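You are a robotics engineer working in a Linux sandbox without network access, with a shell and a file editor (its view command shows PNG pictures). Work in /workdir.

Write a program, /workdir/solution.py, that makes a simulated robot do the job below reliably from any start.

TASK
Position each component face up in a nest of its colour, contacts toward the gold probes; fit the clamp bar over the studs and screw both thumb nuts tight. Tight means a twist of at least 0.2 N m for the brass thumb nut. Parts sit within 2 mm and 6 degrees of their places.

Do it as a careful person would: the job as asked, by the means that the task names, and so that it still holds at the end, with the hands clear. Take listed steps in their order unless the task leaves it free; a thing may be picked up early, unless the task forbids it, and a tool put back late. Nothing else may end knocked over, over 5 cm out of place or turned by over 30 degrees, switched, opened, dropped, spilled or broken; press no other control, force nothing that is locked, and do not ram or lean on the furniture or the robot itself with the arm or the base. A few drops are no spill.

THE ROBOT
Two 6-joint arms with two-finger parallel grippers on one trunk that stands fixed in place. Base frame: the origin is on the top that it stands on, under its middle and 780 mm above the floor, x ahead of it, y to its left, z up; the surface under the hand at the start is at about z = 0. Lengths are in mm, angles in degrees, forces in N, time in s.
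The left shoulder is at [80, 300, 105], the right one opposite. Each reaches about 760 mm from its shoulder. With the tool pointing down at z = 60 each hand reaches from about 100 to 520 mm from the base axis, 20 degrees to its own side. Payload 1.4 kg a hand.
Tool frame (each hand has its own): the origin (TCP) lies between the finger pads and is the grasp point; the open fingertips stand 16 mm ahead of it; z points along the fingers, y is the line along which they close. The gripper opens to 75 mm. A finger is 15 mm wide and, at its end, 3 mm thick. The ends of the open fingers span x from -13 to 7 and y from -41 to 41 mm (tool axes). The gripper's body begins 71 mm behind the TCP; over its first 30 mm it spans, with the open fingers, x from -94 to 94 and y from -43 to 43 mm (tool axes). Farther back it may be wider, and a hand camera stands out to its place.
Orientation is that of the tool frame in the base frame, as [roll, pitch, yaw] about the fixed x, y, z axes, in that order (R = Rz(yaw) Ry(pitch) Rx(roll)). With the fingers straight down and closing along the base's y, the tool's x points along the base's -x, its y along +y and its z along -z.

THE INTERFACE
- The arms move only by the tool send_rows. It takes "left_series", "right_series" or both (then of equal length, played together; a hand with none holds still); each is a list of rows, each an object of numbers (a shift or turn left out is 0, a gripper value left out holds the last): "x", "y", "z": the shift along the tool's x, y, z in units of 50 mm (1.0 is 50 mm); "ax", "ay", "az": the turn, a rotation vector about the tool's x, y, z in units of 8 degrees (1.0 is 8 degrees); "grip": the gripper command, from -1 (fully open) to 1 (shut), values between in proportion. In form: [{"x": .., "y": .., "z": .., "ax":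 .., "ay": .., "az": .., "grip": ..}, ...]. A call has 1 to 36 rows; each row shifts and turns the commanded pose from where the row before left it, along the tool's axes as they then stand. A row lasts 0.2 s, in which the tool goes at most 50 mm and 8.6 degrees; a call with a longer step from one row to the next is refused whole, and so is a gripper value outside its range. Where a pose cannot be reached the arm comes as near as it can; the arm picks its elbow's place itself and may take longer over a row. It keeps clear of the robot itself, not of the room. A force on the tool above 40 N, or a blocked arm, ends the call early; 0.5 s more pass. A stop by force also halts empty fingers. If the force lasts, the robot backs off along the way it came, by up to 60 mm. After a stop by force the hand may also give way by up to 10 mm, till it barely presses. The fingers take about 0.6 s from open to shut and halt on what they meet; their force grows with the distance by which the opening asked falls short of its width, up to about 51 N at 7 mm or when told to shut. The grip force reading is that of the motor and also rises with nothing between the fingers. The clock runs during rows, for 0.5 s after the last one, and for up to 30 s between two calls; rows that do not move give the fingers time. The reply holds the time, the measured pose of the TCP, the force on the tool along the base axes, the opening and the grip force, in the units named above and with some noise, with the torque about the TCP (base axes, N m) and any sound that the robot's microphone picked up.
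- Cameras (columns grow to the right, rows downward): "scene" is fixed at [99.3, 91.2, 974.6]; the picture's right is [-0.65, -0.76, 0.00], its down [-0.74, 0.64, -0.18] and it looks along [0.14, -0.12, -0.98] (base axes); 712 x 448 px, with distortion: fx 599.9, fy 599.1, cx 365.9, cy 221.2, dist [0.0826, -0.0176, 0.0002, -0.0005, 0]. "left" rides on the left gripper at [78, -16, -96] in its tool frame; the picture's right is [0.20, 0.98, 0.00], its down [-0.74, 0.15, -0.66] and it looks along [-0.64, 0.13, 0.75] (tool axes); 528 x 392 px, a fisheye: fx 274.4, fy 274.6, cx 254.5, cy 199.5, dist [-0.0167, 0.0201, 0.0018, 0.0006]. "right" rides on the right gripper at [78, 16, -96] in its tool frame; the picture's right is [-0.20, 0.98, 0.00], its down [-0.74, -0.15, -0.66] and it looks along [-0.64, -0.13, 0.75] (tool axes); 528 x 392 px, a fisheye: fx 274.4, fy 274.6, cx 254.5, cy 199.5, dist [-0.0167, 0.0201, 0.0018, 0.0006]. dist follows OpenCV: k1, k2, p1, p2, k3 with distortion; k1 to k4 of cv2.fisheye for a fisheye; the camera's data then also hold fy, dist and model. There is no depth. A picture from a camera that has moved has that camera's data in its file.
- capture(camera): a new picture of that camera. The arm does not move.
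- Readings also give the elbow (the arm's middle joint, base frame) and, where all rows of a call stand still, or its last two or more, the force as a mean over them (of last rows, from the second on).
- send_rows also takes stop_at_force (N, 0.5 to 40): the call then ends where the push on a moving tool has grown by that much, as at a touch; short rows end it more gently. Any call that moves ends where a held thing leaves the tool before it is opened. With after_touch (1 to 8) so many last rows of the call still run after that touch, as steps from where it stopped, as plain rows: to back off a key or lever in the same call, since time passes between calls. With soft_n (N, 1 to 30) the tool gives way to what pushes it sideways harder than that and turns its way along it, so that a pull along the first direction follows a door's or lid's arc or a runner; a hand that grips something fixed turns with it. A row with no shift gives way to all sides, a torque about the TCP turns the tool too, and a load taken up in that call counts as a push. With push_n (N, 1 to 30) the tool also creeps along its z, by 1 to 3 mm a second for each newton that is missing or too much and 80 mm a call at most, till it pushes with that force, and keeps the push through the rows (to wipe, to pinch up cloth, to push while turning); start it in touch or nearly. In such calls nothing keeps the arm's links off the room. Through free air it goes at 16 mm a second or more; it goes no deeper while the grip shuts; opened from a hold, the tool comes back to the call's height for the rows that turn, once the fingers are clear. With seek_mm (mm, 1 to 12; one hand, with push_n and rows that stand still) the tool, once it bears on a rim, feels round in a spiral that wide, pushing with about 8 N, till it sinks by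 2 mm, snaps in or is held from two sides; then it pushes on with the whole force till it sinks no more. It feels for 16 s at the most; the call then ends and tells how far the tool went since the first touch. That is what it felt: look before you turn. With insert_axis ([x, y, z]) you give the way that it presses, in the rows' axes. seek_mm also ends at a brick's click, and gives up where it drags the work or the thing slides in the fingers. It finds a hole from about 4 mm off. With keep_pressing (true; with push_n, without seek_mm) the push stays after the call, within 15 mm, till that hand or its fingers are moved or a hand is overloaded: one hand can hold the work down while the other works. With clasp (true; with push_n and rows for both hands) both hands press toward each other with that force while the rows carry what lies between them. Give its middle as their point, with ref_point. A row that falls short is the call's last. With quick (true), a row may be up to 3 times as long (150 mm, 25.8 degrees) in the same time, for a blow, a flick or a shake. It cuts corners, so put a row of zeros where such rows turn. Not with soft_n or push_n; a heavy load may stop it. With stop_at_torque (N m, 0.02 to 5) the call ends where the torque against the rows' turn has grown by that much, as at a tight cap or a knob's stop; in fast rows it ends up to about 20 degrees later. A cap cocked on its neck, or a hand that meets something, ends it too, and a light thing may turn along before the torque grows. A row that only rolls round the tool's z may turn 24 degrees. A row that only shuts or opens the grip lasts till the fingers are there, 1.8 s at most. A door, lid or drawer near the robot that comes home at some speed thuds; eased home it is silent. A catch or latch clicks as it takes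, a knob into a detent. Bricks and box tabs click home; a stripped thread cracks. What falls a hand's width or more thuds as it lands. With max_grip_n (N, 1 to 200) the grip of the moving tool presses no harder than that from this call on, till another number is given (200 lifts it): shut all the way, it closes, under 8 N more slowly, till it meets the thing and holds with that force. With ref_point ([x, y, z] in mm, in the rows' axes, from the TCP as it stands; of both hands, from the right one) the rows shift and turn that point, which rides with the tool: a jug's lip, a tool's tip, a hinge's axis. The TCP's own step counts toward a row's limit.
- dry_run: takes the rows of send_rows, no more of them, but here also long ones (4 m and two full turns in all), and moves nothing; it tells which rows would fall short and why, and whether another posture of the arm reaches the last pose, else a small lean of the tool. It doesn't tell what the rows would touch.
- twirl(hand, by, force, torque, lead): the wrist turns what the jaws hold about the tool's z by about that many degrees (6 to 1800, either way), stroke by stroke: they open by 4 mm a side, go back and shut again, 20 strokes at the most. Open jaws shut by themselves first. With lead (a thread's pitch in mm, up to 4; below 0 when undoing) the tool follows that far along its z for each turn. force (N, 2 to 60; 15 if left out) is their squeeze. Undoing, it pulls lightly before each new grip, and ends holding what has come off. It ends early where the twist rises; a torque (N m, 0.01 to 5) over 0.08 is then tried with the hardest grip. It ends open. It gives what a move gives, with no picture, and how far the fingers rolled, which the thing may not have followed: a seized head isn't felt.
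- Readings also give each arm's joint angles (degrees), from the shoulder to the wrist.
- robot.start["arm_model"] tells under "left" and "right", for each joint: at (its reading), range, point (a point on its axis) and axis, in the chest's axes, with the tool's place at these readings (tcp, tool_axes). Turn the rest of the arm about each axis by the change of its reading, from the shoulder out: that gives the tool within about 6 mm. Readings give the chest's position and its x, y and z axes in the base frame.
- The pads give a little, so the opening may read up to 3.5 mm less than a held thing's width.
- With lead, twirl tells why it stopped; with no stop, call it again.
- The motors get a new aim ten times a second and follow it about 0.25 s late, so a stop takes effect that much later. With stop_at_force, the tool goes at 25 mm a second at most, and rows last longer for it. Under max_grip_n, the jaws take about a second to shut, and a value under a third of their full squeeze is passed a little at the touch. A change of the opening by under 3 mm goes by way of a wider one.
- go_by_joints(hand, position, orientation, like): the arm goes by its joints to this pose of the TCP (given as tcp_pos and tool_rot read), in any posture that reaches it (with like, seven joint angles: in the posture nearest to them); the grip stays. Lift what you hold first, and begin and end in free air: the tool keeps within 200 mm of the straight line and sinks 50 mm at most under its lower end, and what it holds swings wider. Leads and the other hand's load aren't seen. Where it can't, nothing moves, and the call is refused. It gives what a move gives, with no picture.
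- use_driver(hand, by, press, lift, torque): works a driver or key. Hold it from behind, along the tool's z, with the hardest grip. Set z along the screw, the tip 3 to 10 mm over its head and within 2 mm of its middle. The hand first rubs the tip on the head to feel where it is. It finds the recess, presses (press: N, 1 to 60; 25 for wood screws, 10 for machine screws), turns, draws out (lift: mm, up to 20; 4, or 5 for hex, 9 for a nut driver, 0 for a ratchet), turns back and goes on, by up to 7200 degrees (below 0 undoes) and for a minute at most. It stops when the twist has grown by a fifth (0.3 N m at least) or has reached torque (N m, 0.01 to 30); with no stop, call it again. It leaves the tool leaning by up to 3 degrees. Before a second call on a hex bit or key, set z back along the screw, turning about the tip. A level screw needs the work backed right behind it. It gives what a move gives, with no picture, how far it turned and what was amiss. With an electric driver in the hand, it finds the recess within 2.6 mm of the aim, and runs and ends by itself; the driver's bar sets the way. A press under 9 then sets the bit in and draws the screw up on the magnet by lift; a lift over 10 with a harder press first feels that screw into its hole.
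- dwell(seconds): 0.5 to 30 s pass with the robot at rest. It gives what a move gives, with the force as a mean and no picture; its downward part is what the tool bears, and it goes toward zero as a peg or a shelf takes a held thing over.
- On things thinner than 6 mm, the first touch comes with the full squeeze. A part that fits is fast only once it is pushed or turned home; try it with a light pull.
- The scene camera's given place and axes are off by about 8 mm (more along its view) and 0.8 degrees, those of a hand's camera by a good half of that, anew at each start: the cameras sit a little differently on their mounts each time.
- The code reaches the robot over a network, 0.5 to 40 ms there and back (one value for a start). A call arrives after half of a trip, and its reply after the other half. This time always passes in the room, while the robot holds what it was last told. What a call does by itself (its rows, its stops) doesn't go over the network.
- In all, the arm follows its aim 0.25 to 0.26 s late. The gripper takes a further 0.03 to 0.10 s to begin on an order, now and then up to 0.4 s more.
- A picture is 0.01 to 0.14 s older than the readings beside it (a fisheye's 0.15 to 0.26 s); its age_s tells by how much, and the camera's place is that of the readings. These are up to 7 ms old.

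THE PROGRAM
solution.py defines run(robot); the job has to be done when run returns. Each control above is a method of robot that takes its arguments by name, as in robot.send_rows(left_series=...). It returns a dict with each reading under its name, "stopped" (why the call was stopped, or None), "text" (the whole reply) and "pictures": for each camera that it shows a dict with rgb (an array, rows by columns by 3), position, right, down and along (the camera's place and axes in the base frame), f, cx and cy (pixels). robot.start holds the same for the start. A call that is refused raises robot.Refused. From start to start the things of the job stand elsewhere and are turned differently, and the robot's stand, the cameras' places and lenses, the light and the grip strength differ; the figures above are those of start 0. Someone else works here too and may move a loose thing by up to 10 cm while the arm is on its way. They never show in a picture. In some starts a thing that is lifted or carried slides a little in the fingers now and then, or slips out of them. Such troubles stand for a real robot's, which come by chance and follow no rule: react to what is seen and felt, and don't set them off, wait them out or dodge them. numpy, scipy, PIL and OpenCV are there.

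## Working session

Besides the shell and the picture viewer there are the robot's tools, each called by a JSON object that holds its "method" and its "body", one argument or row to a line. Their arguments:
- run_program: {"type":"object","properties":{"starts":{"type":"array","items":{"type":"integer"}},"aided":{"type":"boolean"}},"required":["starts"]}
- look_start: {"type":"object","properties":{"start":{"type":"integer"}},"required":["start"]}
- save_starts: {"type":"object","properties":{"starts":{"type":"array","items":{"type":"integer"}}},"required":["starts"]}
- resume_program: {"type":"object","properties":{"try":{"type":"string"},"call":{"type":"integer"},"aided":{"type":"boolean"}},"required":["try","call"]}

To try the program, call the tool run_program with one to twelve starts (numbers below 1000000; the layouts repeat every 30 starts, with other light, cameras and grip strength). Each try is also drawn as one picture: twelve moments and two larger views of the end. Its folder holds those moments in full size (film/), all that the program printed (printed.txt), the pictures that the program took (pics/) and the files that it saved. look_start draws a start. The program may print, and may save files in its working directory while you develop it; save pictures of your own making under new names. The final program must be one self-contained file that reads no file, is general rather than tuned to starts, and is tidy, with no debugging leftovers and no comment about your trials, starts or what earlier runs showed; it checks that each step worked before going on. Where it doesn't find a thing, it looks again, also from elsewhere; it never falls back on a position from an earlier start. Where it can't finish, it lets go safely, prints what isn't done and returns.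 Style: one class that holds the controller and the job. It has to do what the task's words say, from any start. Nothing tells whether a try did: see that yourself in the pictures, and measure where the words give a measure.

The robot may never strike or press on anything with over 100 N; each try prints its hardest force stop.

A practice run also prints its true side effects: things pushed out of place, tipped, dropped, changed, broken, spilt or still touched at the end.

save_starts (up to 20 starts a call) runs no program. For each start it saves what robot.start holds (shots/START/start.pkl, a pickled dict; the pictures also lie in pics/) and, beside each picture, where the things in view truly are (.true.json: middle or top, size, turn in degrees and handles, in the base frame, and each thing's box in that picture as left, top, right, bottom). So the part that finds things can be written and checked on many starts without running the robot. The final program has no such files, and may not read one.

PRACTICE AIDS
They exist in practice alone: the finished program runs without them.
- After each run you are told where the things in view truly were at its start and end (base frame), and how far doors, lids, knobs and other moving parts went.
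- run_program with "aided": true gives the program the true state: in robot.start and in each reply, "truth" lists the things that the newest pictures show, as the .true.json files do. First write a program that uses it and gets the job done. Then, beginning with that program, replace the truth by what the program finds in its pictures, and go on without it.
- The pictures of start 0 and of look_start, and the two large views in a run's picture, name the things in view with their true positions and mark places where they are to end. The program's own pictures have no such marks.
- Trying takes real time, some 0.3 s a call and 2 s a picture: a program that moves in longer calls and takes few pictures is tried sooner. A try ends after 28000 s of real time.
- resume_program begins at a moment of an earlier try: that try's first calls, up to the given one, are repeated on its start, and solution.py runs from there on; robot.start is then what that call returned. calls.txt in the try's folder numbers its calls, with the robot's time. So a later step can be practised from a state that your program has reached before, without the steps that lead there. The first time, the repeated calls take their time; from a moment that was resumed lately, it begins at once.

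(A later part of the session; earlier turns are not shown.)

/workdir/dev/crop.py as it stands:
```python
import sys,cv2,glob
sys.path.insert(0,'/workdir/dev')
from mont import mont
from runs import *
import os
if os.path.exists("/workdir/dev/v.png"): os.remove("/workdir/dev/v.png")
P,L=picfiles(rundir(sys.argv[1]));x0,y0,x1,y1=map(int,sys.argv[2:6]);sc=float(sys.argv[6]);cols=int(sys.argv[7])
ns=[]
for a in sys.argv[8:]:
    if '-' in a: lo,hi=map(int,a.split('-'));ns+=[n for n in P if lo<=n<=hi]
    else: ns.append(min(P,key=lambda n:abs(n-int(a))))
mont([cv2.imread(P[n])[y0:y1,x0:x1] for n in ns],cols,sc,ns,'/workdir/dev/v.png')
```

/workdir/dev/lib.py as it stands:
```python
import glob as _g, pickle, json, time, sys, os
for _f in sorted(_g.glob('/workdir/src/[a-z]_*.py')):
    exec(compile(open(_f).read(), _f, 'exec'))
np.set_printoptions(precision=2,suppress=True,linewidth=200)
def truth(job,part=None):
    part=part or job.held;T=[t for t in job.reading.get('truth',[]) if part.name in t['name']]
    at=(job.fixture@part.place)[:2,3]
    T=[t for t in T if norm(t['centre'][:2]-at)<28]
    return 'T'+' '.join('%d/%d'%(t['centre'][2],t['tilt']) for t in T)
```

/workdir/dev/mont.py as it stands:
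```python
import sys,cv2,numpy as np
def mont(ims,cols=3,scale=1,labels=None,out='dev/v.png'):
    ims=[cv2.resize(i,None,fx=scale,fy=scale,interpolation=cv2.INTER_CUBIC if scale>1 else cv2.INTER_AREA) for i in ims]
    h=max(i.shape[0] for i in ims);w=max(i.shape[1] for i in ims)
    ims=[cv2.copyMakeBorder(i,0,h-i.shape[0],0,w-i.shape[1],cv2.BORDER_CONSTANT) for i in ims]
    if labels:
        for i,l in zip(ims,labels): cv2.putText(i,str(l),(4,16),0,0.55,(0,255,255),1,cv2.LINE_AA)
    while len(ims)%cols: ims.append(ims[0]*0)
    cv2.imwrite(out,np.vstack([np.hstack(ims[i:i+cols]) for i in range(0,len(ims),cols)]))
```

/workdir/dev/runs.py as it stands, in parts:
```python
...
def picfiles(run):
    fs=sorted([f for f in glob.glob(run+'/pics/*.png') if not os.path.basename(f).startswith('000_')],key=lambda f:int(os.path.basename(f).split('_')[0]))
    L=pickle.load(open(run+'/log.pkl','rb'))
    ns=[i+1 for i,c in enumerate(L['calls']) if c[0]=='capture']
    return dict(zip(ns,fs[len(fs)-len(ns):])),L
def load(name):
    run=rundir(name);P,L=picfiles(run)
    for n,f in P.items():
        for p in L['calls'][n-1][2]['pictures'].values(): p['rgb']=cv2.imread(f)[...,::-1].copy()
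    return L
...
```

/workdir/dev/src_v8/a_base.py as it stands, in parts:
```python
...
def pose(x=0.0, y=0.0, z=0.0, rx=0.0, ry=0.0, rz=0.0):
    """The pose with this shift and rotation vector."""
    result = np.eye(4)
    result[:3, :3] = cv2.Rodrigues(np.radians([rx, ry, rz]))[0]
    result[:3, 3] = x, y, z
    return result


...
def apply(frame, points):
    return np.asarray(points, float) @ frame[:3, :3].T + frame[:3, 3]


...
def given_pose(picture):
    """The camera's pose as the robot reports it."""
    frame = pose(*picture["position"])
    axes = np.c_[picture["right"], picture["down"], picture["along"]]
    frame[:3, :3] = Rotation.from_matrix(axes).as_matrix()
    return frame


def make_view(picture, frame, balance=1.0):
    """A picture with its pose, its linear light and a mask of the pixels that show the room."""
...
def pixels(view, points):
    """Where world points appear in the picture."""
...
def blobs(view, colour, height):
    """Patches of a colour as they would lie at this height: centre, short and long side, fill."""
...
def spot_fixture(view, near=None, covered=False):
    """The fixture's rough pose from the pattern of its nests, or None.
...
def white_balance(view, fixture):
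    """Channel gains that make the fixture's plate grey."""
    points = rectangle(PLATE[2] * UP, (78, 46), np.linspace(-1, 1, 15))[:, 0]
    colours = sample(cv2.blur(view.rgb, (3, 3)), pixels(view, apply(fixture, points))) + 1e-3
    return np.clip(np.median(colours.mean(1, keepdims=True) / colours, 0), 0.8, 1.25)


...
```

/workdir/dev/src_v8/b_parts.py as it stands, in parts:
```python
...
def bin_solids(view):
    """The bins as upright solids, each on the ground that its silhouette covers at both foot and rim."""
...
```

```bash
cd /workdir && dev/sm 033 | sed -E 's/[0-9]+ STOP [0-9]+ \((left|right) hand\): the torque grew by the amount asked/Q/g; s/twist \[[^]]* ([0-9.]+ [0-9.]+)\]/tw \1/g' | cut -c1-260
```

```text
== 033_start11

5 FIT red |S|S|S|S|l 0 0 0 0 34 0.04|53 !! the hand did not get to it|
57 FIT red |l 0 0 0 0 34 0.04|80 !! something is in the way of the hand|
84 FIT red |l 0 -15 0 0 27 0.0|S|spot 145 -30|l 180 0 0 0 30 0.0|S|A|J|S|
171 FIT yellow |S|l 180 0 0 0 32 0.06|A|J|
226 FIT yellow |l 0 0 0 0 32 0.12|A|S|
279 FIT blue |r 180 0 0 0 13 0.03|S|S|A|J|S|
365 FIT blue |l 0 0 0 0 32 0.08|A|J|S|
421 FIT red |S|l 0 0 0 0 26 0.2|S|A|S|
478 FIT clamp bar|S|l 0 0 0 0 13 0.45|S|A|
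519 FIT thumb nut|S|l 240 0 0 0 17 0.06|S|S|A|Q|tw 0.47 0.52|
689 FIT thumb nut|S|l 300 0 0 0 19 0.24|S|A|S|Q|tw 0.43 0.47|S|real 1239 cpu 64|
== 033_start13

5 FIT red |S|S|l 0 0 0 0 31 0.06|A|
83 FIT blue |l 0 -15 0 0 47 0.06|S|spot 325 75|S|l 0 0 0 0 27 0.0|S|A|
168 FIT blue |l 180 0 0 0 28 0.27|S|A|J|
220 FIT yellow |l 180 0 0 0 32 0.05|A|J|
273 FIT yellow |l 0 0 0 0 19 0.07|S|A|J|J|A|
350 FIT red |l 270 -15 0 0 42 0.21|S|spot 145 30|S|l 180 0 0 0 29 0.0|S|A|
432 FIT clamp bar|l 0 0 0 0 28 0.47|S|A|
472 FIT thumb nut|l 0 0 0 0 31 0.14|S|S|A|S|Q|tw 0.42 0.43|
642 FIT thumb nut|S|l 30 0 0 0 30 0.07|S|A|S|Q|tw 0.45 0.49|real 1237 cpu 62|
== 033_start14

5 FIT red |S|S|S|l 0 0 0 0 29 0.02|A|
83 FIT blue |l 0 0 0 0 25 0.13|A|S|
135 FIT blue |l 180 0 0 0 28 0.04|S|A|
185 FIT yellow |S|l 180 0 0 0 35 0.1|S|A|
241 FIT yellow |l 180 0 0 0 29 0.13|A|
291 FIT red |l 90 -23 0 13 30 0.44|S|spot 130 120|S|l 0 0 0 0 13 0.0|A|
376 FIT clamp bar|l 0 0 0 0 24 0.52|S|S|A|
416 FIT thumb nut|l 30 0 0 0 29 0.05|S|A|Q|tw 0.45 0.49|
588 FIT thumb nut|S|l 150 0 0 0 28 0.09|S|A|S|Q|tw 0.42 0.47|S|real 1053 cpu 56|
== 033_start16

5 FIT red |S|l 180 0 0 0 33 0.05|A|
81 FIT yellow |l 0 0 0 0 29 0.11|S|A|J|S|
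135 FIT yellow |l 270 -23 0 0 37 0.32|S|spot 160 -45|S|l 180 0 0 0 26 0.0|S|A|
216 FIT blue |S|l 180 0 0 0 25 0.23|S|S|A|
270 FIT blue |l 0 0 0 0 31 0.0|S|A|
324 FIT red |l 0 0 0 0 26 0.17|S|A|S|
378 FIT clamp bar|l 180 0 0 0 31 0.33|S|S|A|
418 FIT thumb nut|S|l 240 0 0 0 26 0.16|S|S|A|Q|tw 0.47 0.46|S|
591 FIT thumb nut|l 240 0 0 0 27 0.06|S|A|S|Q|tw 0.47 0.49|real 1201 cpu 52|
== 033_start17

5 FIT red |S|l 180 0 0 0 23 0.37|A|
80 FIT blue |l 270 23 -18 -13 12 0.04|S|spot 160 -15|S|l 0 0 0 0 29 0.02|S|A|
172 FIT blue |l 0 0 0 0 35 0.16|A|
224 FIT yellow |l 180 0 0 0 27 0.09|A|
274 FIT yellow |l 0 0 0 0 35 0.04|S|A|
323 FIT red |l 0 0 0 0 22 0.05|A|J|J|A|J|J|A|J|J|A|J|J|436 !! it does not go into its place|spot 160 105|
449 FIT red |l 0 -15 0 0 35 0.01|S|A|
506 FIT clamp bar|l 0 0 0 0 16 0.45|S|A|
548 FIT thumb nut|l 210 0 0 0 18 0.03|S|S|A|S|Q|tw 0.43 0.45|
709 FIT thumb nut|S|l 240 0 0 0 24 0.08|S|A|S|S|Q|tw 0.44 0.53|real 1543 cpu 71|
== 033_start19

5 FIT red |S|S|l 270 -23 0 0 33 0.05|45 !! it is no longer where it was seen|
49 FIT red |l 90 23 -33 13 15 0.11|69 !! it is not in the fingers|
73 FIT red |l 270 -23 0 0 47 0.1|S|S|spot 340 15|S|l 180 0 0 0 19 0.0|A|
156 FIT blue |l 180 0 0 0 23 0.04|S|A|J|
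209 FIT blue |l 0 0 0 0 31 0.09|S|A|S|
260 FIT yellow |l 180 0 0 0 27 0.0|A|
309 FIT yellow |S|l 0 0 0 0 28 0.02|A|
361 FIT red |l 0 0 0 0 17 0.1|A|
413 FIT clamp bar|l 0 0 0 0 29 0.42|S|A|
454 FIT thumb nut|l 240 0 0 0 27 0.12|S|A|Q|tw 0.46 0.46|
619 FIT thumb nut|S|l 240 23 0 0 5 0.06|S|spot 130 120|S|657 STOP None ["left hand out of reach approached as far as the arm can: row 1 (row 1: the arm would meet the robots body; short by 17.0 mm and 1.0 degrees)"]|S|l 0 0 0 0 30 0.0|A|Q|tw 0.5 0.48|S|real 12
```

```bash
cd /workdir && W=330 dev/lg 033_start11 4 110 "cand\| cal\|errors" | head -50; cat > dev/rd.py <<'EOF'
import sys,pickle
L=pickle.load(open(f'/workdir/runs/{sys.argv[1]}/log.pkl','rb'));h=sys.argv[4] if len(sys.argv)>4 else 'left'
for n in range(int(sys.argv[2]),int(sys.argv[3])+1):
    m,kw,r=L['calls'][n-1]
    if isinstance(r,dict) and h+'_tcp_pos' in r: print(n,m[:4],r[h+'_tcp_pos'],r[h+'_tool_rot'],[round(a) for a in r[h+'_joint angles']],r[h+'_ft_force'],r[h+'_ft_torque'],r[h+'_gripper_width'])
EOF
python3 dev/rd.py 033_start11 44 80
```

```text
[5 9] scene [242.63 -25.7    0.     0.     0.   103.44]
[5 9] bins [(array([303., 328.], dtype=float32), array([434., 410.], dtype=float32)), (array([284., 444.], dtype=float32), array([436., 542.], dtype=float32))]
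[5 9] CHECKPOINT s5
[5 9] FIT red component
[5 9]   scene guesses [([230.0, 337.0], 0.86), ([359.0, 67.0], 0.76)]
[9 18]    SYNC [ 1.7  -2.37 -0.9   0.1   0.   -0.39]
[16 24]    SYNC [-1.79 -1.68 -0.72  0.5   0.18  0.38]
[20 28]    SYNC [-1.94  0.61  1.81 -0.28 -0.3   0.59]
[30 37]    SYNC [ 2.39 -2.    0.3   0.3  -0.3   0.11]
[34 41] mount [ 74.21 -13.84 -97.82 -34.23 -27.99  74.44] 0.9461538461538461
[37 50]   lookout [230.12 337.33   2.24] left
[41 50]   plan [('l', 0, 0, 0, 0, 34, 0.04, (8, 0.0), 20, 39), ('l', 0, -15, 0, 0, 27, 0.01, (23, 0.01), None, 14), ('l', 0, -23, 0, 0, 22, 0.02, (30, 0.02), None, 10), ('l', 90, 0, 0, 0, 30, 0.09, (18, 0.02), None, 6)]
[42 50]   chosen ('l', 0, 0, 0, 0, 34, 0.04, (8, 0.0), 20, 39)
[46 53]   pick 1 [227.72 342.75  -1.14   0.24  -1.2   26.19] 0.99
[49 56]   pick 1 [227.68 342.49  -1.68  -0.11  -0.41  26.42] 0.98
[52 58]   pick 1 [227.21 342.07  -1.06  -0.48  -0.46  26.53] 0.98
[53 59] TROUBLE seating a red component the hand did not get to it
[57 64] scene [242.67 -25.98   0.     0.     0.   102.93]
[57 64] bins [(array([303., 327.], dtype=float32), array([435., 410.], dtype=float32)), (array([284., 443.], dtype=float32), array([436., 542.], dtype=float32))]
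[57 64] FIT red component
[61 69]   lookout [226.13 341.28   1.14] left
[65 69]   plan [('l', 0, 0, 0, 0, 34, 0.04, (8, 0.0), 20, 20), ('l', 0, -15, 0, 0, 27, 0.0, (24, 0.01), None, 14), ('l', 90, 0, 0, 0, 29, 0.09, (21, 0.04), None, 7), ('l', 90, 15, 0, 0, 29, 0.05, (28, 0.11), None, 7)]
[66 69]   chosen ('l', 0, 0, 0, 0, 34, 0.04, (8, 0.0), 20, 20)
[70 72]   pick 1 [227.8  342.89  -0.99   0.23  -1.28  26.26] 0.99
[73 74]   pick 1 [227.23 342.31  -1.25   0.19  -0.21  26.36] 0.98
[76 76]   pick 1 [227.51 341.31  -1.44  -0.7   -0.64  26.09] 0.97
[77 78]    settle [-3.14 -1.87 -8.47  0.85 -0.79 -0.12]
[78 78]    settle [-3.52 -1.96 -7.9   0.94 -1.09 -0.11]
[79 79]    settle [-3.65 -2.11 -7.69  0.83 -1.19 -0.21]
[80 80] TROUBLE seating a red component something is in the way of the hand
[84 86] scene [242.59 -25.64   0.     0.     0.   103.83]
[84 86] bins [(array([307., 326.], dtype=float32), array([440., 409.], dtype=float32)), (array([284., 442.], dtype=float32), array([436., 542.], dtype=float32))]
[84 86] FIT red component
[88 91]   lookout [226.44 340.52   0.76] left
[92 91]   plan [('l', 0, -15, 0, 0, 27, 0.0, (24, 0.01), None, 15), ('l', 90, 0, 0, 0, 29, 0.06, (26, 0.04), None, 11), ('l', 90, 15, 0, 0, 29, 0.05, (33, 0.11), None, 7), ('l', 270, 0, 0, 0, 32, 0.09, (21, 0.02), None, 7)]
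[93 91]   chosen ('l', 0, -15, 0, 0, 27, 0.0, (24, 0.01), None, 15)
[97 94]   pick 1 [227.87 342.42  -0.43   0.49  -0.64  26.56] 0.99
[100 97]   pick 1 [226.74 341.13  -0.78  -0.02  -0.96  25.85] 0.98
[103 99]   pick 1 [226.81 341.01  -0.75   0.    -1.02  25.78] 0.96
[104 100]    settle [ 0.42  0.38  0.62 -0.23  0.08 -0.05]
[105 102]   width 23.0 21.0
[106 104]    SYNC [-0.39  1.36 -3.2   0.08 -0.43 -0.09]
[108 104]   spot [145. -30.   0.   0.   0. 180.]
44 send [230.1, 342.0, 91.5] [-179.3, 2.7, -151.9] [-17, -14, 0, 124, 67, 90, 11] [-0.5, -2.1, -1.0] [0.02, -0.02, -0.02] 37.0
45 dwel [230.1, 342.1, 91.5] [-179.3, 2.7, -151.9] [-17, -14, 0, 124, 67, 90, 11] [-0.9, -1.1, -0.6] [0.02, 0.0, 0.0] 37.0
47 send [232.6, 344.4, 41.1] [-179.2, 3.2, -151.0] [-17, -11, 0, 134, 54, 90, 12] [0.9, -0.3, 0.6] [-0.03, 0.05, 0.0] 37.0
48 dwel [232.6, 344.4, 41.0] [-179.2, 3.2, -151.0] [-17, -11, 0, 134, 54, 90, 12] [0.5, -0.3, 0.8] [-0.01, 0.0, -0.03] 37.0
50 send [229.9, 343.2, 29.5] [-179.0, 2.7, -150.9] [-18, -10, 0, 136, 52, 90, 12] [-1.6, 0.3, 3.7] [-0.01, -0.27, -0.02] 37.0
51 dwel [229.9, 343.2, 29.5] [-179.0, 2.7, -150.9] [-18, -10, 0, 136, 52, 90, 12] [-0.3, -0.3, 4.7] [-0.01, -0.22, 0.01] 37.0
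53 send [230.2, 342.6, 28.3] [-178.6, 3.0, -150.8] [-18, -11, 0, 136, 51, 89, 12] [-2.0, 0.6, 13.9] [-0.15, -0.76, 0.07] 36.7
54 send [229.9, 342.2, 90.6] [-178.6, 2.5, -150.9] [-18, -14, 0, 124, 67, 89, 12] [-1.0, 0.3, -1.1] [-0.03, 0.0, 0.02] 37.0
55 send [247.2, 344.6, 128.3] [-179.5, 3.0, -163.0] [-14, -11, 0, 113, 75, 90, 3] [1.0, 0.6, 0.0] [0.01, 0.02, 0.06] 37.0
56 send [103.8, 494.1, 128.3] [-179.7, 3.2, -102.7] [-77, -9, 0, 112, 74, 90, 0] [0.3, -0.5, -0.7] [0.06, 0.04, 0.02] 37.0
58 send [246.4, 346.0, 126.6] [-179.5, 2.7, -163.1] [-15, -10, 0, 113, 74, 90, 2] [-1.7, 0.7, -0.9] [0.01, -0.01, 0.0] 37.0
59 send [214.6, 337.4, 91.4] [-179.5, 2.8, -163.3] [-15, -18, 0, 127, 68, 90, 2] [2.0, -0.2, -0.2] [0.01, 0.0, 0.02] 74.9
60 dwel [214.5, 337.4, 91.4] [-179.5, 2.8, -163.4] [-15, -18, 0, 127, 68, 90, 2] [0.7, 0.7, 0.7] [0.0, -0.03, 0.0] 74.9
68 send [229.4, 341.9, 91.6] [-179.1, 2.6, -151.6] [-17, -14, 0, 124, 67, 90, 11] [-1.9, -0.9, -1.2] [0.05, 0.03, 0.06] 37.0
69 dwel [229.6, 342.2, 91.6] [-179.2, 2.6, -151.6] [-17, -14, 0, 124, 67, 90, 11] [-1.5, -0.1, -0.9] [0.01, -0.02, 0.0] 37.0
71 send [232.8, 344.5, 42.0] [-179.1, 3.2, -151.1] [-18, -11, 0, 134, 55, 90, 11] [0.2, -0.4, 1.1] [-0.02, 0.05, 0.02] 37.0
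72 dwel [232.7, 344.4, 42.0] [-179.1, 3.2, -151.1] [-18, -11, 0, 134, 55, 90, 11] [0.5, -0.6, 0.7] [-0.01, 0.05, -0.01] 37.0
74 send [230.3, 342.2, 29.3] [-179.1, 2.7, -150.8] [-17, -10, 0, 136, 52, 90, 12] [-0.3, 1.5, 6.2] [-0.09, -0.33, 0.02] 37.0
75 dwel [230.3, 342.1, 29.3] [-179.1, 2.7, -150.8] [-17, -10, 0, 136, 52, 90, 12] [-1.5, 0.2, 5.2] [-0.02, -0.26, 0.02] 37.0
77 send [234.2, 341.2, 27.2] [-178.3, 3.5, -151.1] [-17, -10, 0, 136, 50, 89, 12] [-3.0, 0.6, 15.2] [-0.14, -0.87, 0.02] 36.7
78 send [234.6, 341.3, 26.7] [-178.2, 3.8, -151.1] [-17, -11, 0, 137, 50, 89, 12] [-3.2, 2.1, 19.7] [-0.22, -1.08, 0.04] 36.7
79 send [234.8, 341.2, 26.5] [-178.3, 3.9, -151.0] [-17, -11, 0, 137, 50, 89, 12] [-4.5, 2.4, 19.1] [-0.15, -1.02, 0.01] 36.7
80 send [234.1, 341.1, 25.8] [-178.6, 3.1, -151.1] [-17, -10, 0, 136, 50, 89, 12] [-5.1, 0.1, 17.9] [-0.18, -1.02, 0.03] 37.0
```

```bash
cd /workdir && dev/lg 033_start17 323 506 "cand\|settle\|plan\|in hand\|  fixture" | head -70; python3 dev/crop.py 033_start17 0 0 528 392 1 3 357 368 495
```

```text
[323 334]   check yellow component [ 0.28 -0.38 -0.27  0.05 -0.99  0.16] 0.97 T29/0
[323 334] CHECKPOINT s323
[323 334] FIT red component
[323 334]   scene guesses [([223.0, 120.0], 0.81)]
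[327 338]   lookout [222.78 120.12   2.6 ] left
[329 338]   chosen ('l', 0, 0, 0, 0, 22, 0.05, (23, 0.28), 8, 19)
[333 344]   pick 1 [ 227.52  117.7     2.96    1.     22.58 -162.5 ] 0.98
[336 346]   pick 1 [ 225.73  117.9     2.21   -0.44   21.63 -162.21] 0.97
[339 349]   pick 1 [ 225.13  117.74    2.1    -0.08   21.26 -162.15] 0.96
[344 354]   width 24.7 21.4
[348 362]   AIM 0
[352 366]     felt [5.34 2.99 0.2 ] [1.4, -2.0, 2.2] T32/12
[352 366]     held [-1.66 -0.89 -1.  ]
[363 374]     at [-1.15 -1.12  4.31] [0.2, -0.3, 4.3] T33/12
[363 374]   JIGGLE
[366 379]     at [-0.93 -0.64  3.41] [-1.8, 3.0, 2.1] T32/11
[366 379]   JIGGLE
[369 384]     at [-0.9  -0.52  3.35] [0.9, -2.2, 3.5] T32/11
[369 384]   AIM 0
[373 388]     felt [2.11 2.02 3.07] [1.2, -3.2, 4.1] T31/11
[373 388]     held [-1.39 -1.03 -1.13]
[384 396]     at [ 1.11 -1.52  6.21] [-0.4, 1.4, 3.6] T34/10
[384 396]   JIGGLE
[387 401]     at [ 0.82 -1.34  5.99] [-1.3, 2.0, 2.8] T34/10
[387 401]   JIGGLE
[390 406]     at [-1.31 -0.76  4.1 ] [-0.5, 2.6, 2.7] T32/10
[390 406]   AIM 0.8
[394 409]     felt [0.58 1.53 3.3 ] [1.2, -2.7, 2.8] T32/11
[398 413]     felt [4.4  2.57 3.22] [1.7, -2.5, 3.6] T32/11
[398 413]     held [-1.42 -1.09 -1.11]
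[409 422]     at [-1.31 -0.18  4.38] [2.3, -2.9, 4.2] T33/11
[409 422]   JIGGLE
[412 426]     at [-0.93 -1.04  3.35] [1.4, -2.2, 3.7] T32/11
[412 426]   JIGGLE
[415 431]     at [-0.94 -0.65  3.41] [0.4, -1.2, 3.9] T32/10
[415 431]   AIM -0.8
[419 435]     felt [4.87 2.78 3.18] [0.9, -2.4, 3.8] T31/11
[419 435]     held [-1.3  -1.09 -1.13]
[430 443]     at [-1.8  -0.91  4.42] [2.3, -2.6, 4.4] T33/10
[430 443]   JIGGLE
[433 448]     at [-1.04  0.68  3.49] [0.1, -0.1, 4.0] T32/10
[433 448]   JIGGLE
[436 453]     at [-1.09 -0.    3.43] [0.9, -2.5, 4.0] T31/10
[436 453] TROUBLE seating a red component it does not go into its place
[440 462] scene [278.22 -42.85   0.     0.     0.    85.44]
[440 462] bins [(array([308., 332.], dtype=float32), array([457., 434.], dtype=float32)), (array([304., 462.], dtype=float32), array([428., 567.], dty
[441 462]   spot [ 160.  105.    0.   -0.   -0. -150.]
[445 471]   blocked 0.0
[449 477] FIT red component
[453 483]   lookout [159.41 103.58   5.1 ] left
[456 483]   chosen ('l', 0, -15, 0, 0, 35, 0.01, (45, 0.06), 20, 39)
[460 488]   pick 1 [ 158.03  106.85   -0.81   -1.49   -1.26 -150.12] 0.99
[463 491]   pick 1 [ 155.82  107.34   -1.45   -2.25   -0.68 -150.44] 0.98
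[466 493]   pick 1 [ 153.8   106.41   -1.5    -2.07   -1.22 -150.81] 0.96
[468 496]   width 23.2 20.9
[469 497]    SYNC [ 0.07  0.75 -4.82 -0.13  0.01 -0.09]
[473 505]   AIM 0
[477 509]     felt [5.   3.07 2.47] [0.7, -2.1, 5.2] T32/0
[477 509]     held [ 1.02 -0.14  1.4 ]
[488 518]     at [-0.96 -0.48  0.39] [0.8, -2.3, 3.3] T29/0
[495 526]   touch [-2.09  1.08  6.54] [-0.8, 2.3, 0.6] T29/0
[499 529]   check red component [-0.22  0.04  0.25  0.83 -0.22  0.85] 0.95 T30/0
[499 529] CHECKPOINT s499
[503 534]   check red component [-0.09 -0.87  0.26 -2.93 -1.97  0.13] 0.97 T29/0
[503 534]   check blue component [-0.71  0.28  0.03 -0.59 -1.24  0.87] 0.96 T29/0
[503 534]   check blue component [ 0. -0.  0. -0.  0.  0.] 0.0 T30/0
[506 538]   check blue component [-0.24 -0.72 -0.1  -1.85 -0.65 -0.29] 0.98 T30/0
[506 538]   check yellow component [-0.26 -0.59 -0.53 -0.2  -0.45  0.05] 0.98 T29/0
[506 538]   check yellow component [ 0.12 -0.25 -0.04 -0.55 -1.47  0.51] 0.97 T29/0
[506 538]   check red component [ 0.04  0.32  0.13 -1.43 -1.63  1.47] 0.96 T30/0
```

View /workdir/dev/v.png

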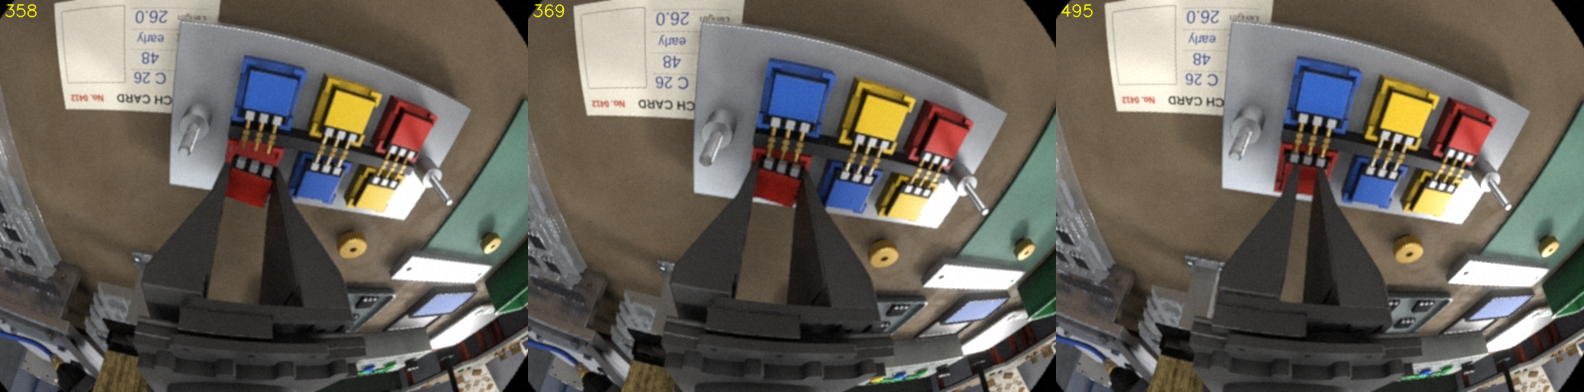

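```bash
cd /workdir/dev && cat > mv.py <<'EOF'
"things other than the job's that moved, by call"
import sys,glob,pickle,numpy as np
for pat in sys.argv[1:]:
  for d in sorted(glob.glob(f'/workdir/runs/{pat}*')):
    L=pickle.load(open(d+'/log.pkl','rb'));last={};fm=(0,0)
    for n,(m,kw,r) in enumerate([(0,0,L['start'])]+L['calls']):
        if not isinstance(r,dict): continue
        for h in ('left','right'):
            if h+'_ft_force' in r: fm=max(fm,(round(float(np.linalg.norm(r[h+'_ft_force']))),n))
        T=r.get('truth') or [];names=[t['name'] for t in T]
        for t in T:
            if names.count(t['name'])>1 or any(k in t['name'] for k in ('component','nut','clamp bar','hose')): continue
            c=np.array(t['centre'])
            if t['name'] in last and np.linalg.norm(c-last[t['name']])>2.2: print(' ',d[-11:],n,t['name'],last[t['name']],c);last[t['name']]=c
            last.setdefault(t['name'],c)
    print(d[-11:],'max force',fm)
EOF
python3 mv.py 030 031 033; cat ../runs/03[13]*/out.txt | grep -A1 "pick [0-9]" | grep settle | sed -E 's/.*settle \[ *//; s/\]//' | python3 -c "
import sys,numpy as np
a=np.loadtxt(sys.stdin);np.set_printoptions(precision=1,suppress=True);print(len(a),np.percentile(a[:,:3],[0,2,10,50,90,98,100],0).T)"; ls ../shots | tr '\n' ' '
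```

```text
/030_start0 max force (8, 318)
  /030_start1 706 first left bristle tips [ 483. -131.  148.] [ 483. -135.  148.]
  /030_start1 713 first left bristle tips [ 483. -135.  148.] [ 483. -131.  148.]
/030_start1 max force (10, 712)
  /030_start4 313 first near bristle tips [ 464. -156.  147.] [ 469. -156.  147.]
  /030_start4 315 first near bristle tuft [ 464. -156.  115.] [ 468. -156.  114.]
  /030_start4 315 first near bristle tips [ 469. -156.  147.] [ 477. -156.  145.]
  /030_start4 316 first near bristle tuft [ 468. -156.  114.] [ 465. -156.  115.]
  /030_start4 316 first near bristle tips [ 477. -156.  145.] [ 467. -156.  147.]
  /030_start4 320 second near bristle tips [ 464. -188.  147.] [ 468. -188.  147.]
  /030_start4 324 second near bristle tips [ 468. -188.  147.] [ 465. -188.  147.]
  /030_start4 337 second near bristle tips [ 465. -188.  147.] [ 468. -188.  147.]
  /030_start4 339 second near bristle tips [ 468. -188.  147.] [ 465. -188.  147.]
  /030_start4 342 first near bristle tips [ 467. -156.  147.] [ 464. -156.  147.]
  /030_start4 345 first near bristle tips [ 464. -156.  147.] [ 470. -156.  147.]
  /030_start4 349 first near bristle tips [ 470. -156.  147.] [ 467. -156.  147.]
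  /030_start4 349 second near bristle tips [ 465. -188.  147.] [ 468. -188.  147.]
  /030_start4 354 second near bristle tips [ 468. -188.  147.] [ 464. -188.  147.]
  /030_start4 355 first near bristle tips [ 467. -156.  147.] [ 464. -156.  147.]
  /030_start4 371 first near bristle tips [ 464. -156.  147.] [ 467. -156.  147.]
  /030_start4 371 second near bristle tips [ 464. -188.  147.] [ 468. -188.  147.]
  /030_start4 375 first near bristle tips [ 467. -156.  147.] [ 464. -156.  147.]
  /030_start4 375 second near bristle tips [ 468. -188.  147.] [ 465. -188.  147.]
  /030_start4 384 first near bristle tuft [ 465. -156.  115.] [ 467. -156.  114.]
  /030_start4 384 first near bristle tips [ 464. -156.  147.] [ 472. -156.  147.]
  /030_start4 384 second near bristle tips [ 465. -188.  147.] [ 470. -188.  147.]
  /030_start4 385 first near bristle tuft [ 467. -156.  114.] [ 465. -156.  115.]
  /030_start4 385 first near bristle tips [ 472. -156.  147.] [ 467. -156.  147.]
  /030_start4 385 second near bristle tips [ 470. -188.  147.] [ 465. -188.  147.]
  /030_start4 387 first near bristle tips [ 467. -156.  147.] [ 464. -156.  147.]
  /030_start4 399 first near bristle tips [ 464. -156.  147.] [ 467. -156.  147.]
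  /030_start4 402 first near bristle tips [ 467. -156.  147.] [ 464. -156.  147.]
  /030_start4 413 first near bristle tips [ 464. -156.  147.] [ 470. -156.  147.]
  /030_start4 417 second near bristle tips [ 465. -188.  147.] [ 470. -188.  147.]
  /030_start4 419 first near bristle tips [ 470. -156.  147.] [ 465. -156.  147.]
  /030_start4 419 second near bristle tips [ 470. -188.  147.] [ 466. -188.  147.]
/030_start4 max force (8, 357)
  /030_start7 85 wire lead [442.  31.   4.] [442. -73.   4.]
  /030_start7 86 wire lead [442. -73.   4.] [437. -74.   4.]
  /030_start7 205 wire lead [437. -74.   4.] [442. -73.   4.]
  /030_start7 213 wire lead [442. -73.   4.] [437. -74.   4.]
/030_start7 max force (11, 222)
  /030_start8 392 first near bristle tips [ 414. -206.  147.] [ 420. -206.  147.]
  /030_start8 392 second near bristle tips [ 414. -238.  147.] [ 420. -238.  147.]
  /030_start8 397 first near bristle tips [ 420. -206.  147.] [ 414. -206.  147.]
  /030_start8 397 second near bristle tips [ 420. -238.  147.] [ 414. -238.  147.]
/030_start8 max force (8, 460)
/030_start9 max force (9, 604)
  /031_start1 569 wire lead [492.  81.   4.] [487. -24.   4.]
/031_start1 max force (8, 626)
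  031_start10 355 good bin [310. 560.  30.] [310. 563.  30.]
  031_start10 356 good bin [310. 563.  30.] [317. 569.  30.]
  031_start10 381 wire lead [436. 226.   4.] [437. 176.   4.]
  031_start10 582 wire lead [437. 176.   4.] [437. 280.   4.]
031_start10 max force (10, 475)
  /031_start3 492 wire lead [442. 127.   4.] [437. 126.   4.]
  /031_start3 544 wire lead [437. 126.   4.] [442. 127.   4.]
/031_start3 max force (10, 652)
  /031_start5 294 wire lead [492. 231.   4.] [544. 229.   4.]
  /031_start5 297 wire lead [544. 229.   4.] [492. 231.   4.]
/031_start5 max force (8, 257)
  /031_start6 747 wire lead [492. 131.   4.] [486.  76.   4.]
/031_start6 max force (8, 54)
  /031_start7 136 good bin [310. 310.  30.] [313. 310.  30.]
  /031_start7 729 wire lead [437. -74.   4.] [442. -24.   4.]
/031_start7 max force (12, 139)
  033_start11 77 good bin [360. 360.  30.] [364. 359.  30.]
033_start11 max force (20, 79)
  033_start13 516 wire lead [492. 281.   4.] [492. 177.   4.]
  033_start13 598 wire lead [492. 177.   4.] [492. 226.   4.]
033_start13 max force (10, 246)
  033_start14 269 wire lead [492. 177.   4.] [486. 226.   4.]
  033_start14 386 wire lead [486. 226.   4.] [492. 281.   4.]
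033_start14 max force (8, 625)
  033_start16 623 wire lead [544. 129.   4.] [492.  27.   4.]
  033_start16 625 wire lead [492.  27.   4.] [487.  26.   4.]
  033_start16 628 wire lead [487.  26.   4.] [492.  27.   4.]
  033_start16 640 wire lead [492.  27.   4.] [487.  26.   4.]
033_start16 max force (10, 57)
  033_start17 515 wire lead [492.  81.   4.] [492.  26.   4.]
  033_start17 518 wire lead [492.  26.   4.] [486.  26.   4.]
033_start17 max force (8, 496)
  033_start19 371 wire lead [487. 180.   4.] [492. 181.   4.]
  033_start19 492 wire lead [492. 181.   4.] [492. 126.   4.]
033_start19 max force (8, 133)
136 [[-4.5 -2.2 -1.1 -0.   0.7  1.1  1.9]
 [-2.8 -1.5 -0.7  0.   0.7  1.   1.4]
 [-8.5 -2.2 -1.1 -0.   0.8  1.2  5. ]]
0 1 10 11 12 13 14 15 16 17 18 19 2 3 4 5 6 7 8 9 
```

```bash
cd /workdir/dev && sed -i "s/'hose'))/'hose','wire lead','bristle'))/" mv.py && cat > t37.py <<'EOF'
from lib import *
import lib,runs,glob
from mont import mont
def scenes():
    if os.path.exists('/tmp/scenes.pkl'): return pickle.load(open('/tmp/scenes.pkl','rb'))
    out=[]
    for d in sorted(glob.glob('/workdir/runs/03[013]*')):
        P,L=runs.picfiles(d);n=min(P);pic=L['calls'][n-1][2]['pictures']['scene'];pic['rgb']=cv2.imread(P[n])[...,::-1].copy()
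        T={}
        for m,kw,r in L['calls']:
            if isinstance(r,dict):
                for t in r.get('truth') or []: T.setdefault(t['name'],t)
        out.append((d[-7:],pic,T))
    pickle.dump(out,open('/tmp/scenes.pkl','wb'));return out
if __name__=='__main__':
  ims=[]
  for name,pic,T in scenes():
    v=make_view(pic,given_pose(pic));f=spot_fixture(v);v=make_view(pic,v.pose,white_balance(v,f));off=f[:2,3]-T['test fixture']['centre'][:2]
    S=bin_solids(v);row=[]
    im=np.ascontiguousarray(pic['rgb'][...,::-1])
    for b in (each for colour in BIN_COLOURS for each in blobs(v, colour, BIN_TOP)):
        if b.long>60: cv2.polylines(im,[b.contour],True,(255,255,255))
    for s in S: cv2.polylines(im,[cv2.convexHull(pixels(v,s[s[:,2]>30]).round().astype(np.int32))],True,(255,0,255))
    for k in ('good bin','reject bin'):
        if k not in T: continue
        t=T[k];F=pose(*np.array(t['centre'][:2])+off,rz=t['turn']+90 if 'turn' in t else t['yaw']+90)
        m=[s for s in S if norm(s.mean(0)[:2]-F[:2,3])<70]
        if m: q=apply(inv(F),np.concatenate(m))[:,:2];row.append((np.r_[-q.min(0),q.max(0)]-[75,50,75,50]).round())
        else: row.append(None)
    print(name,v.pose[:3,3].round(),off.round(),len(S),*row)
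    c=pixels(v,np.array(T['good bin']['centre'])+[0,60,0]).astype(int);x=np.clip(c[0]-110,0,im.shape[1]-220);y=np.clip(c[1]-110,0,im.shape[0]-220);ims.append(im[y:y+220,x:x+220])
  print(T['good bin'])
  mont(ims,6,1.3,[s[0] for s in scenes()],'/workdir/dev/v.png')
EOF
python3 t37.py
```

```text
_start0 [ 99.  91. 975.] [ 13. -17.] 2 [-1. -4.  2.  8.] [ 2. -8.  4.  7.]
_start1 [ 488. -172.  931.] [ 14. -25.] 2 [ 4. -3.  3.  2.] [ 3. -6.  7. -1.]
_start4 [ 262. -144.  991.] [ 7. -5.] 2 [-2. -5.  6.  6.] [ 1. -6. 11.  4.]
_start7 [-15.  58. 950.] [-18. -21.] 2 [-5.  1. -1. -0.] [ 1.  1.  1. -5.]
_start8 [274.  12. 999.] [  1. -13.] 3 [ 9. -3. -4.  5.] [13. -9. -1.  4.]
_start9 [  69.   51. 1004.] [ 6. 15.] 2 [-2. -5.  1.  7.] [ 3. -6.  3.  8.]
_start1 [ 488. -172.  931.] [ 14. -25.] 2 [ 4. -3.  3.  1.] [ 3. -6.  7. -1.]
start10 [ 137.  -77. 1080.] [  0. -11.] 2 [ 1. -9. -4. -1.] [ 7. -6.  0. -2.]
_start3 [  36.  -50. 1028.] [8. 6.] 2 [-7. -5.  5.  7.] [ -5. -11.   9.   8.]
_start5 [  34.  122. 1093.] [ 5. -2.] 2 [-8. -7.  2.  5.] [-1. -8.  6.  4.]
_start6 [ 250. -232.  971.] [-4. -4.] 2 [-1. -7.  1.  6.] [  4. -12.   5.   7.]
_start7 [-15.  58. 950.] [-18. -21.] 2 [-5.  1. -1. -0.] [ 1.  1.  1. -5.]
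start11 [-31. -50. 947.] [-2.  0.] 2 [-21. -17.   1.   1.] [-1. -4.  4.  1.]
start13 [   8.   15. 1052.] [2. 1.] 2 [-11.  -5.   9.   8.] [-8. -6. 15.  9.]
start14 [ 330.  179. 1117.] [-16.  -9.] 2 [  5. -11.   2.  11.] [  8. -15.   6.  11.]
start16 [ 236. -151.  980.] [ 4. -6.] 2 [ 3. -7. -6. -1.] [  7.  -8.  -1. -49.]
start17 [ 42. -75. 967.] [16. 15.] 2 [-7. -8.  6. 10.] [ -3.  -7. -23.  12.]
start19 [ 178. -223.  991.] [-1. -1.] 2 [ -8. -13.   5.   6.] [ -5. -17.  11.   9.]
{'name': 'good bin', 'centre': [360.0, 460.0, 30.0], 'size': [100.0, 150.0, 60.0], 'yaw': -88.0, 'tilt': 0, 'foot_top_z': [0.0, 60.0]}
```

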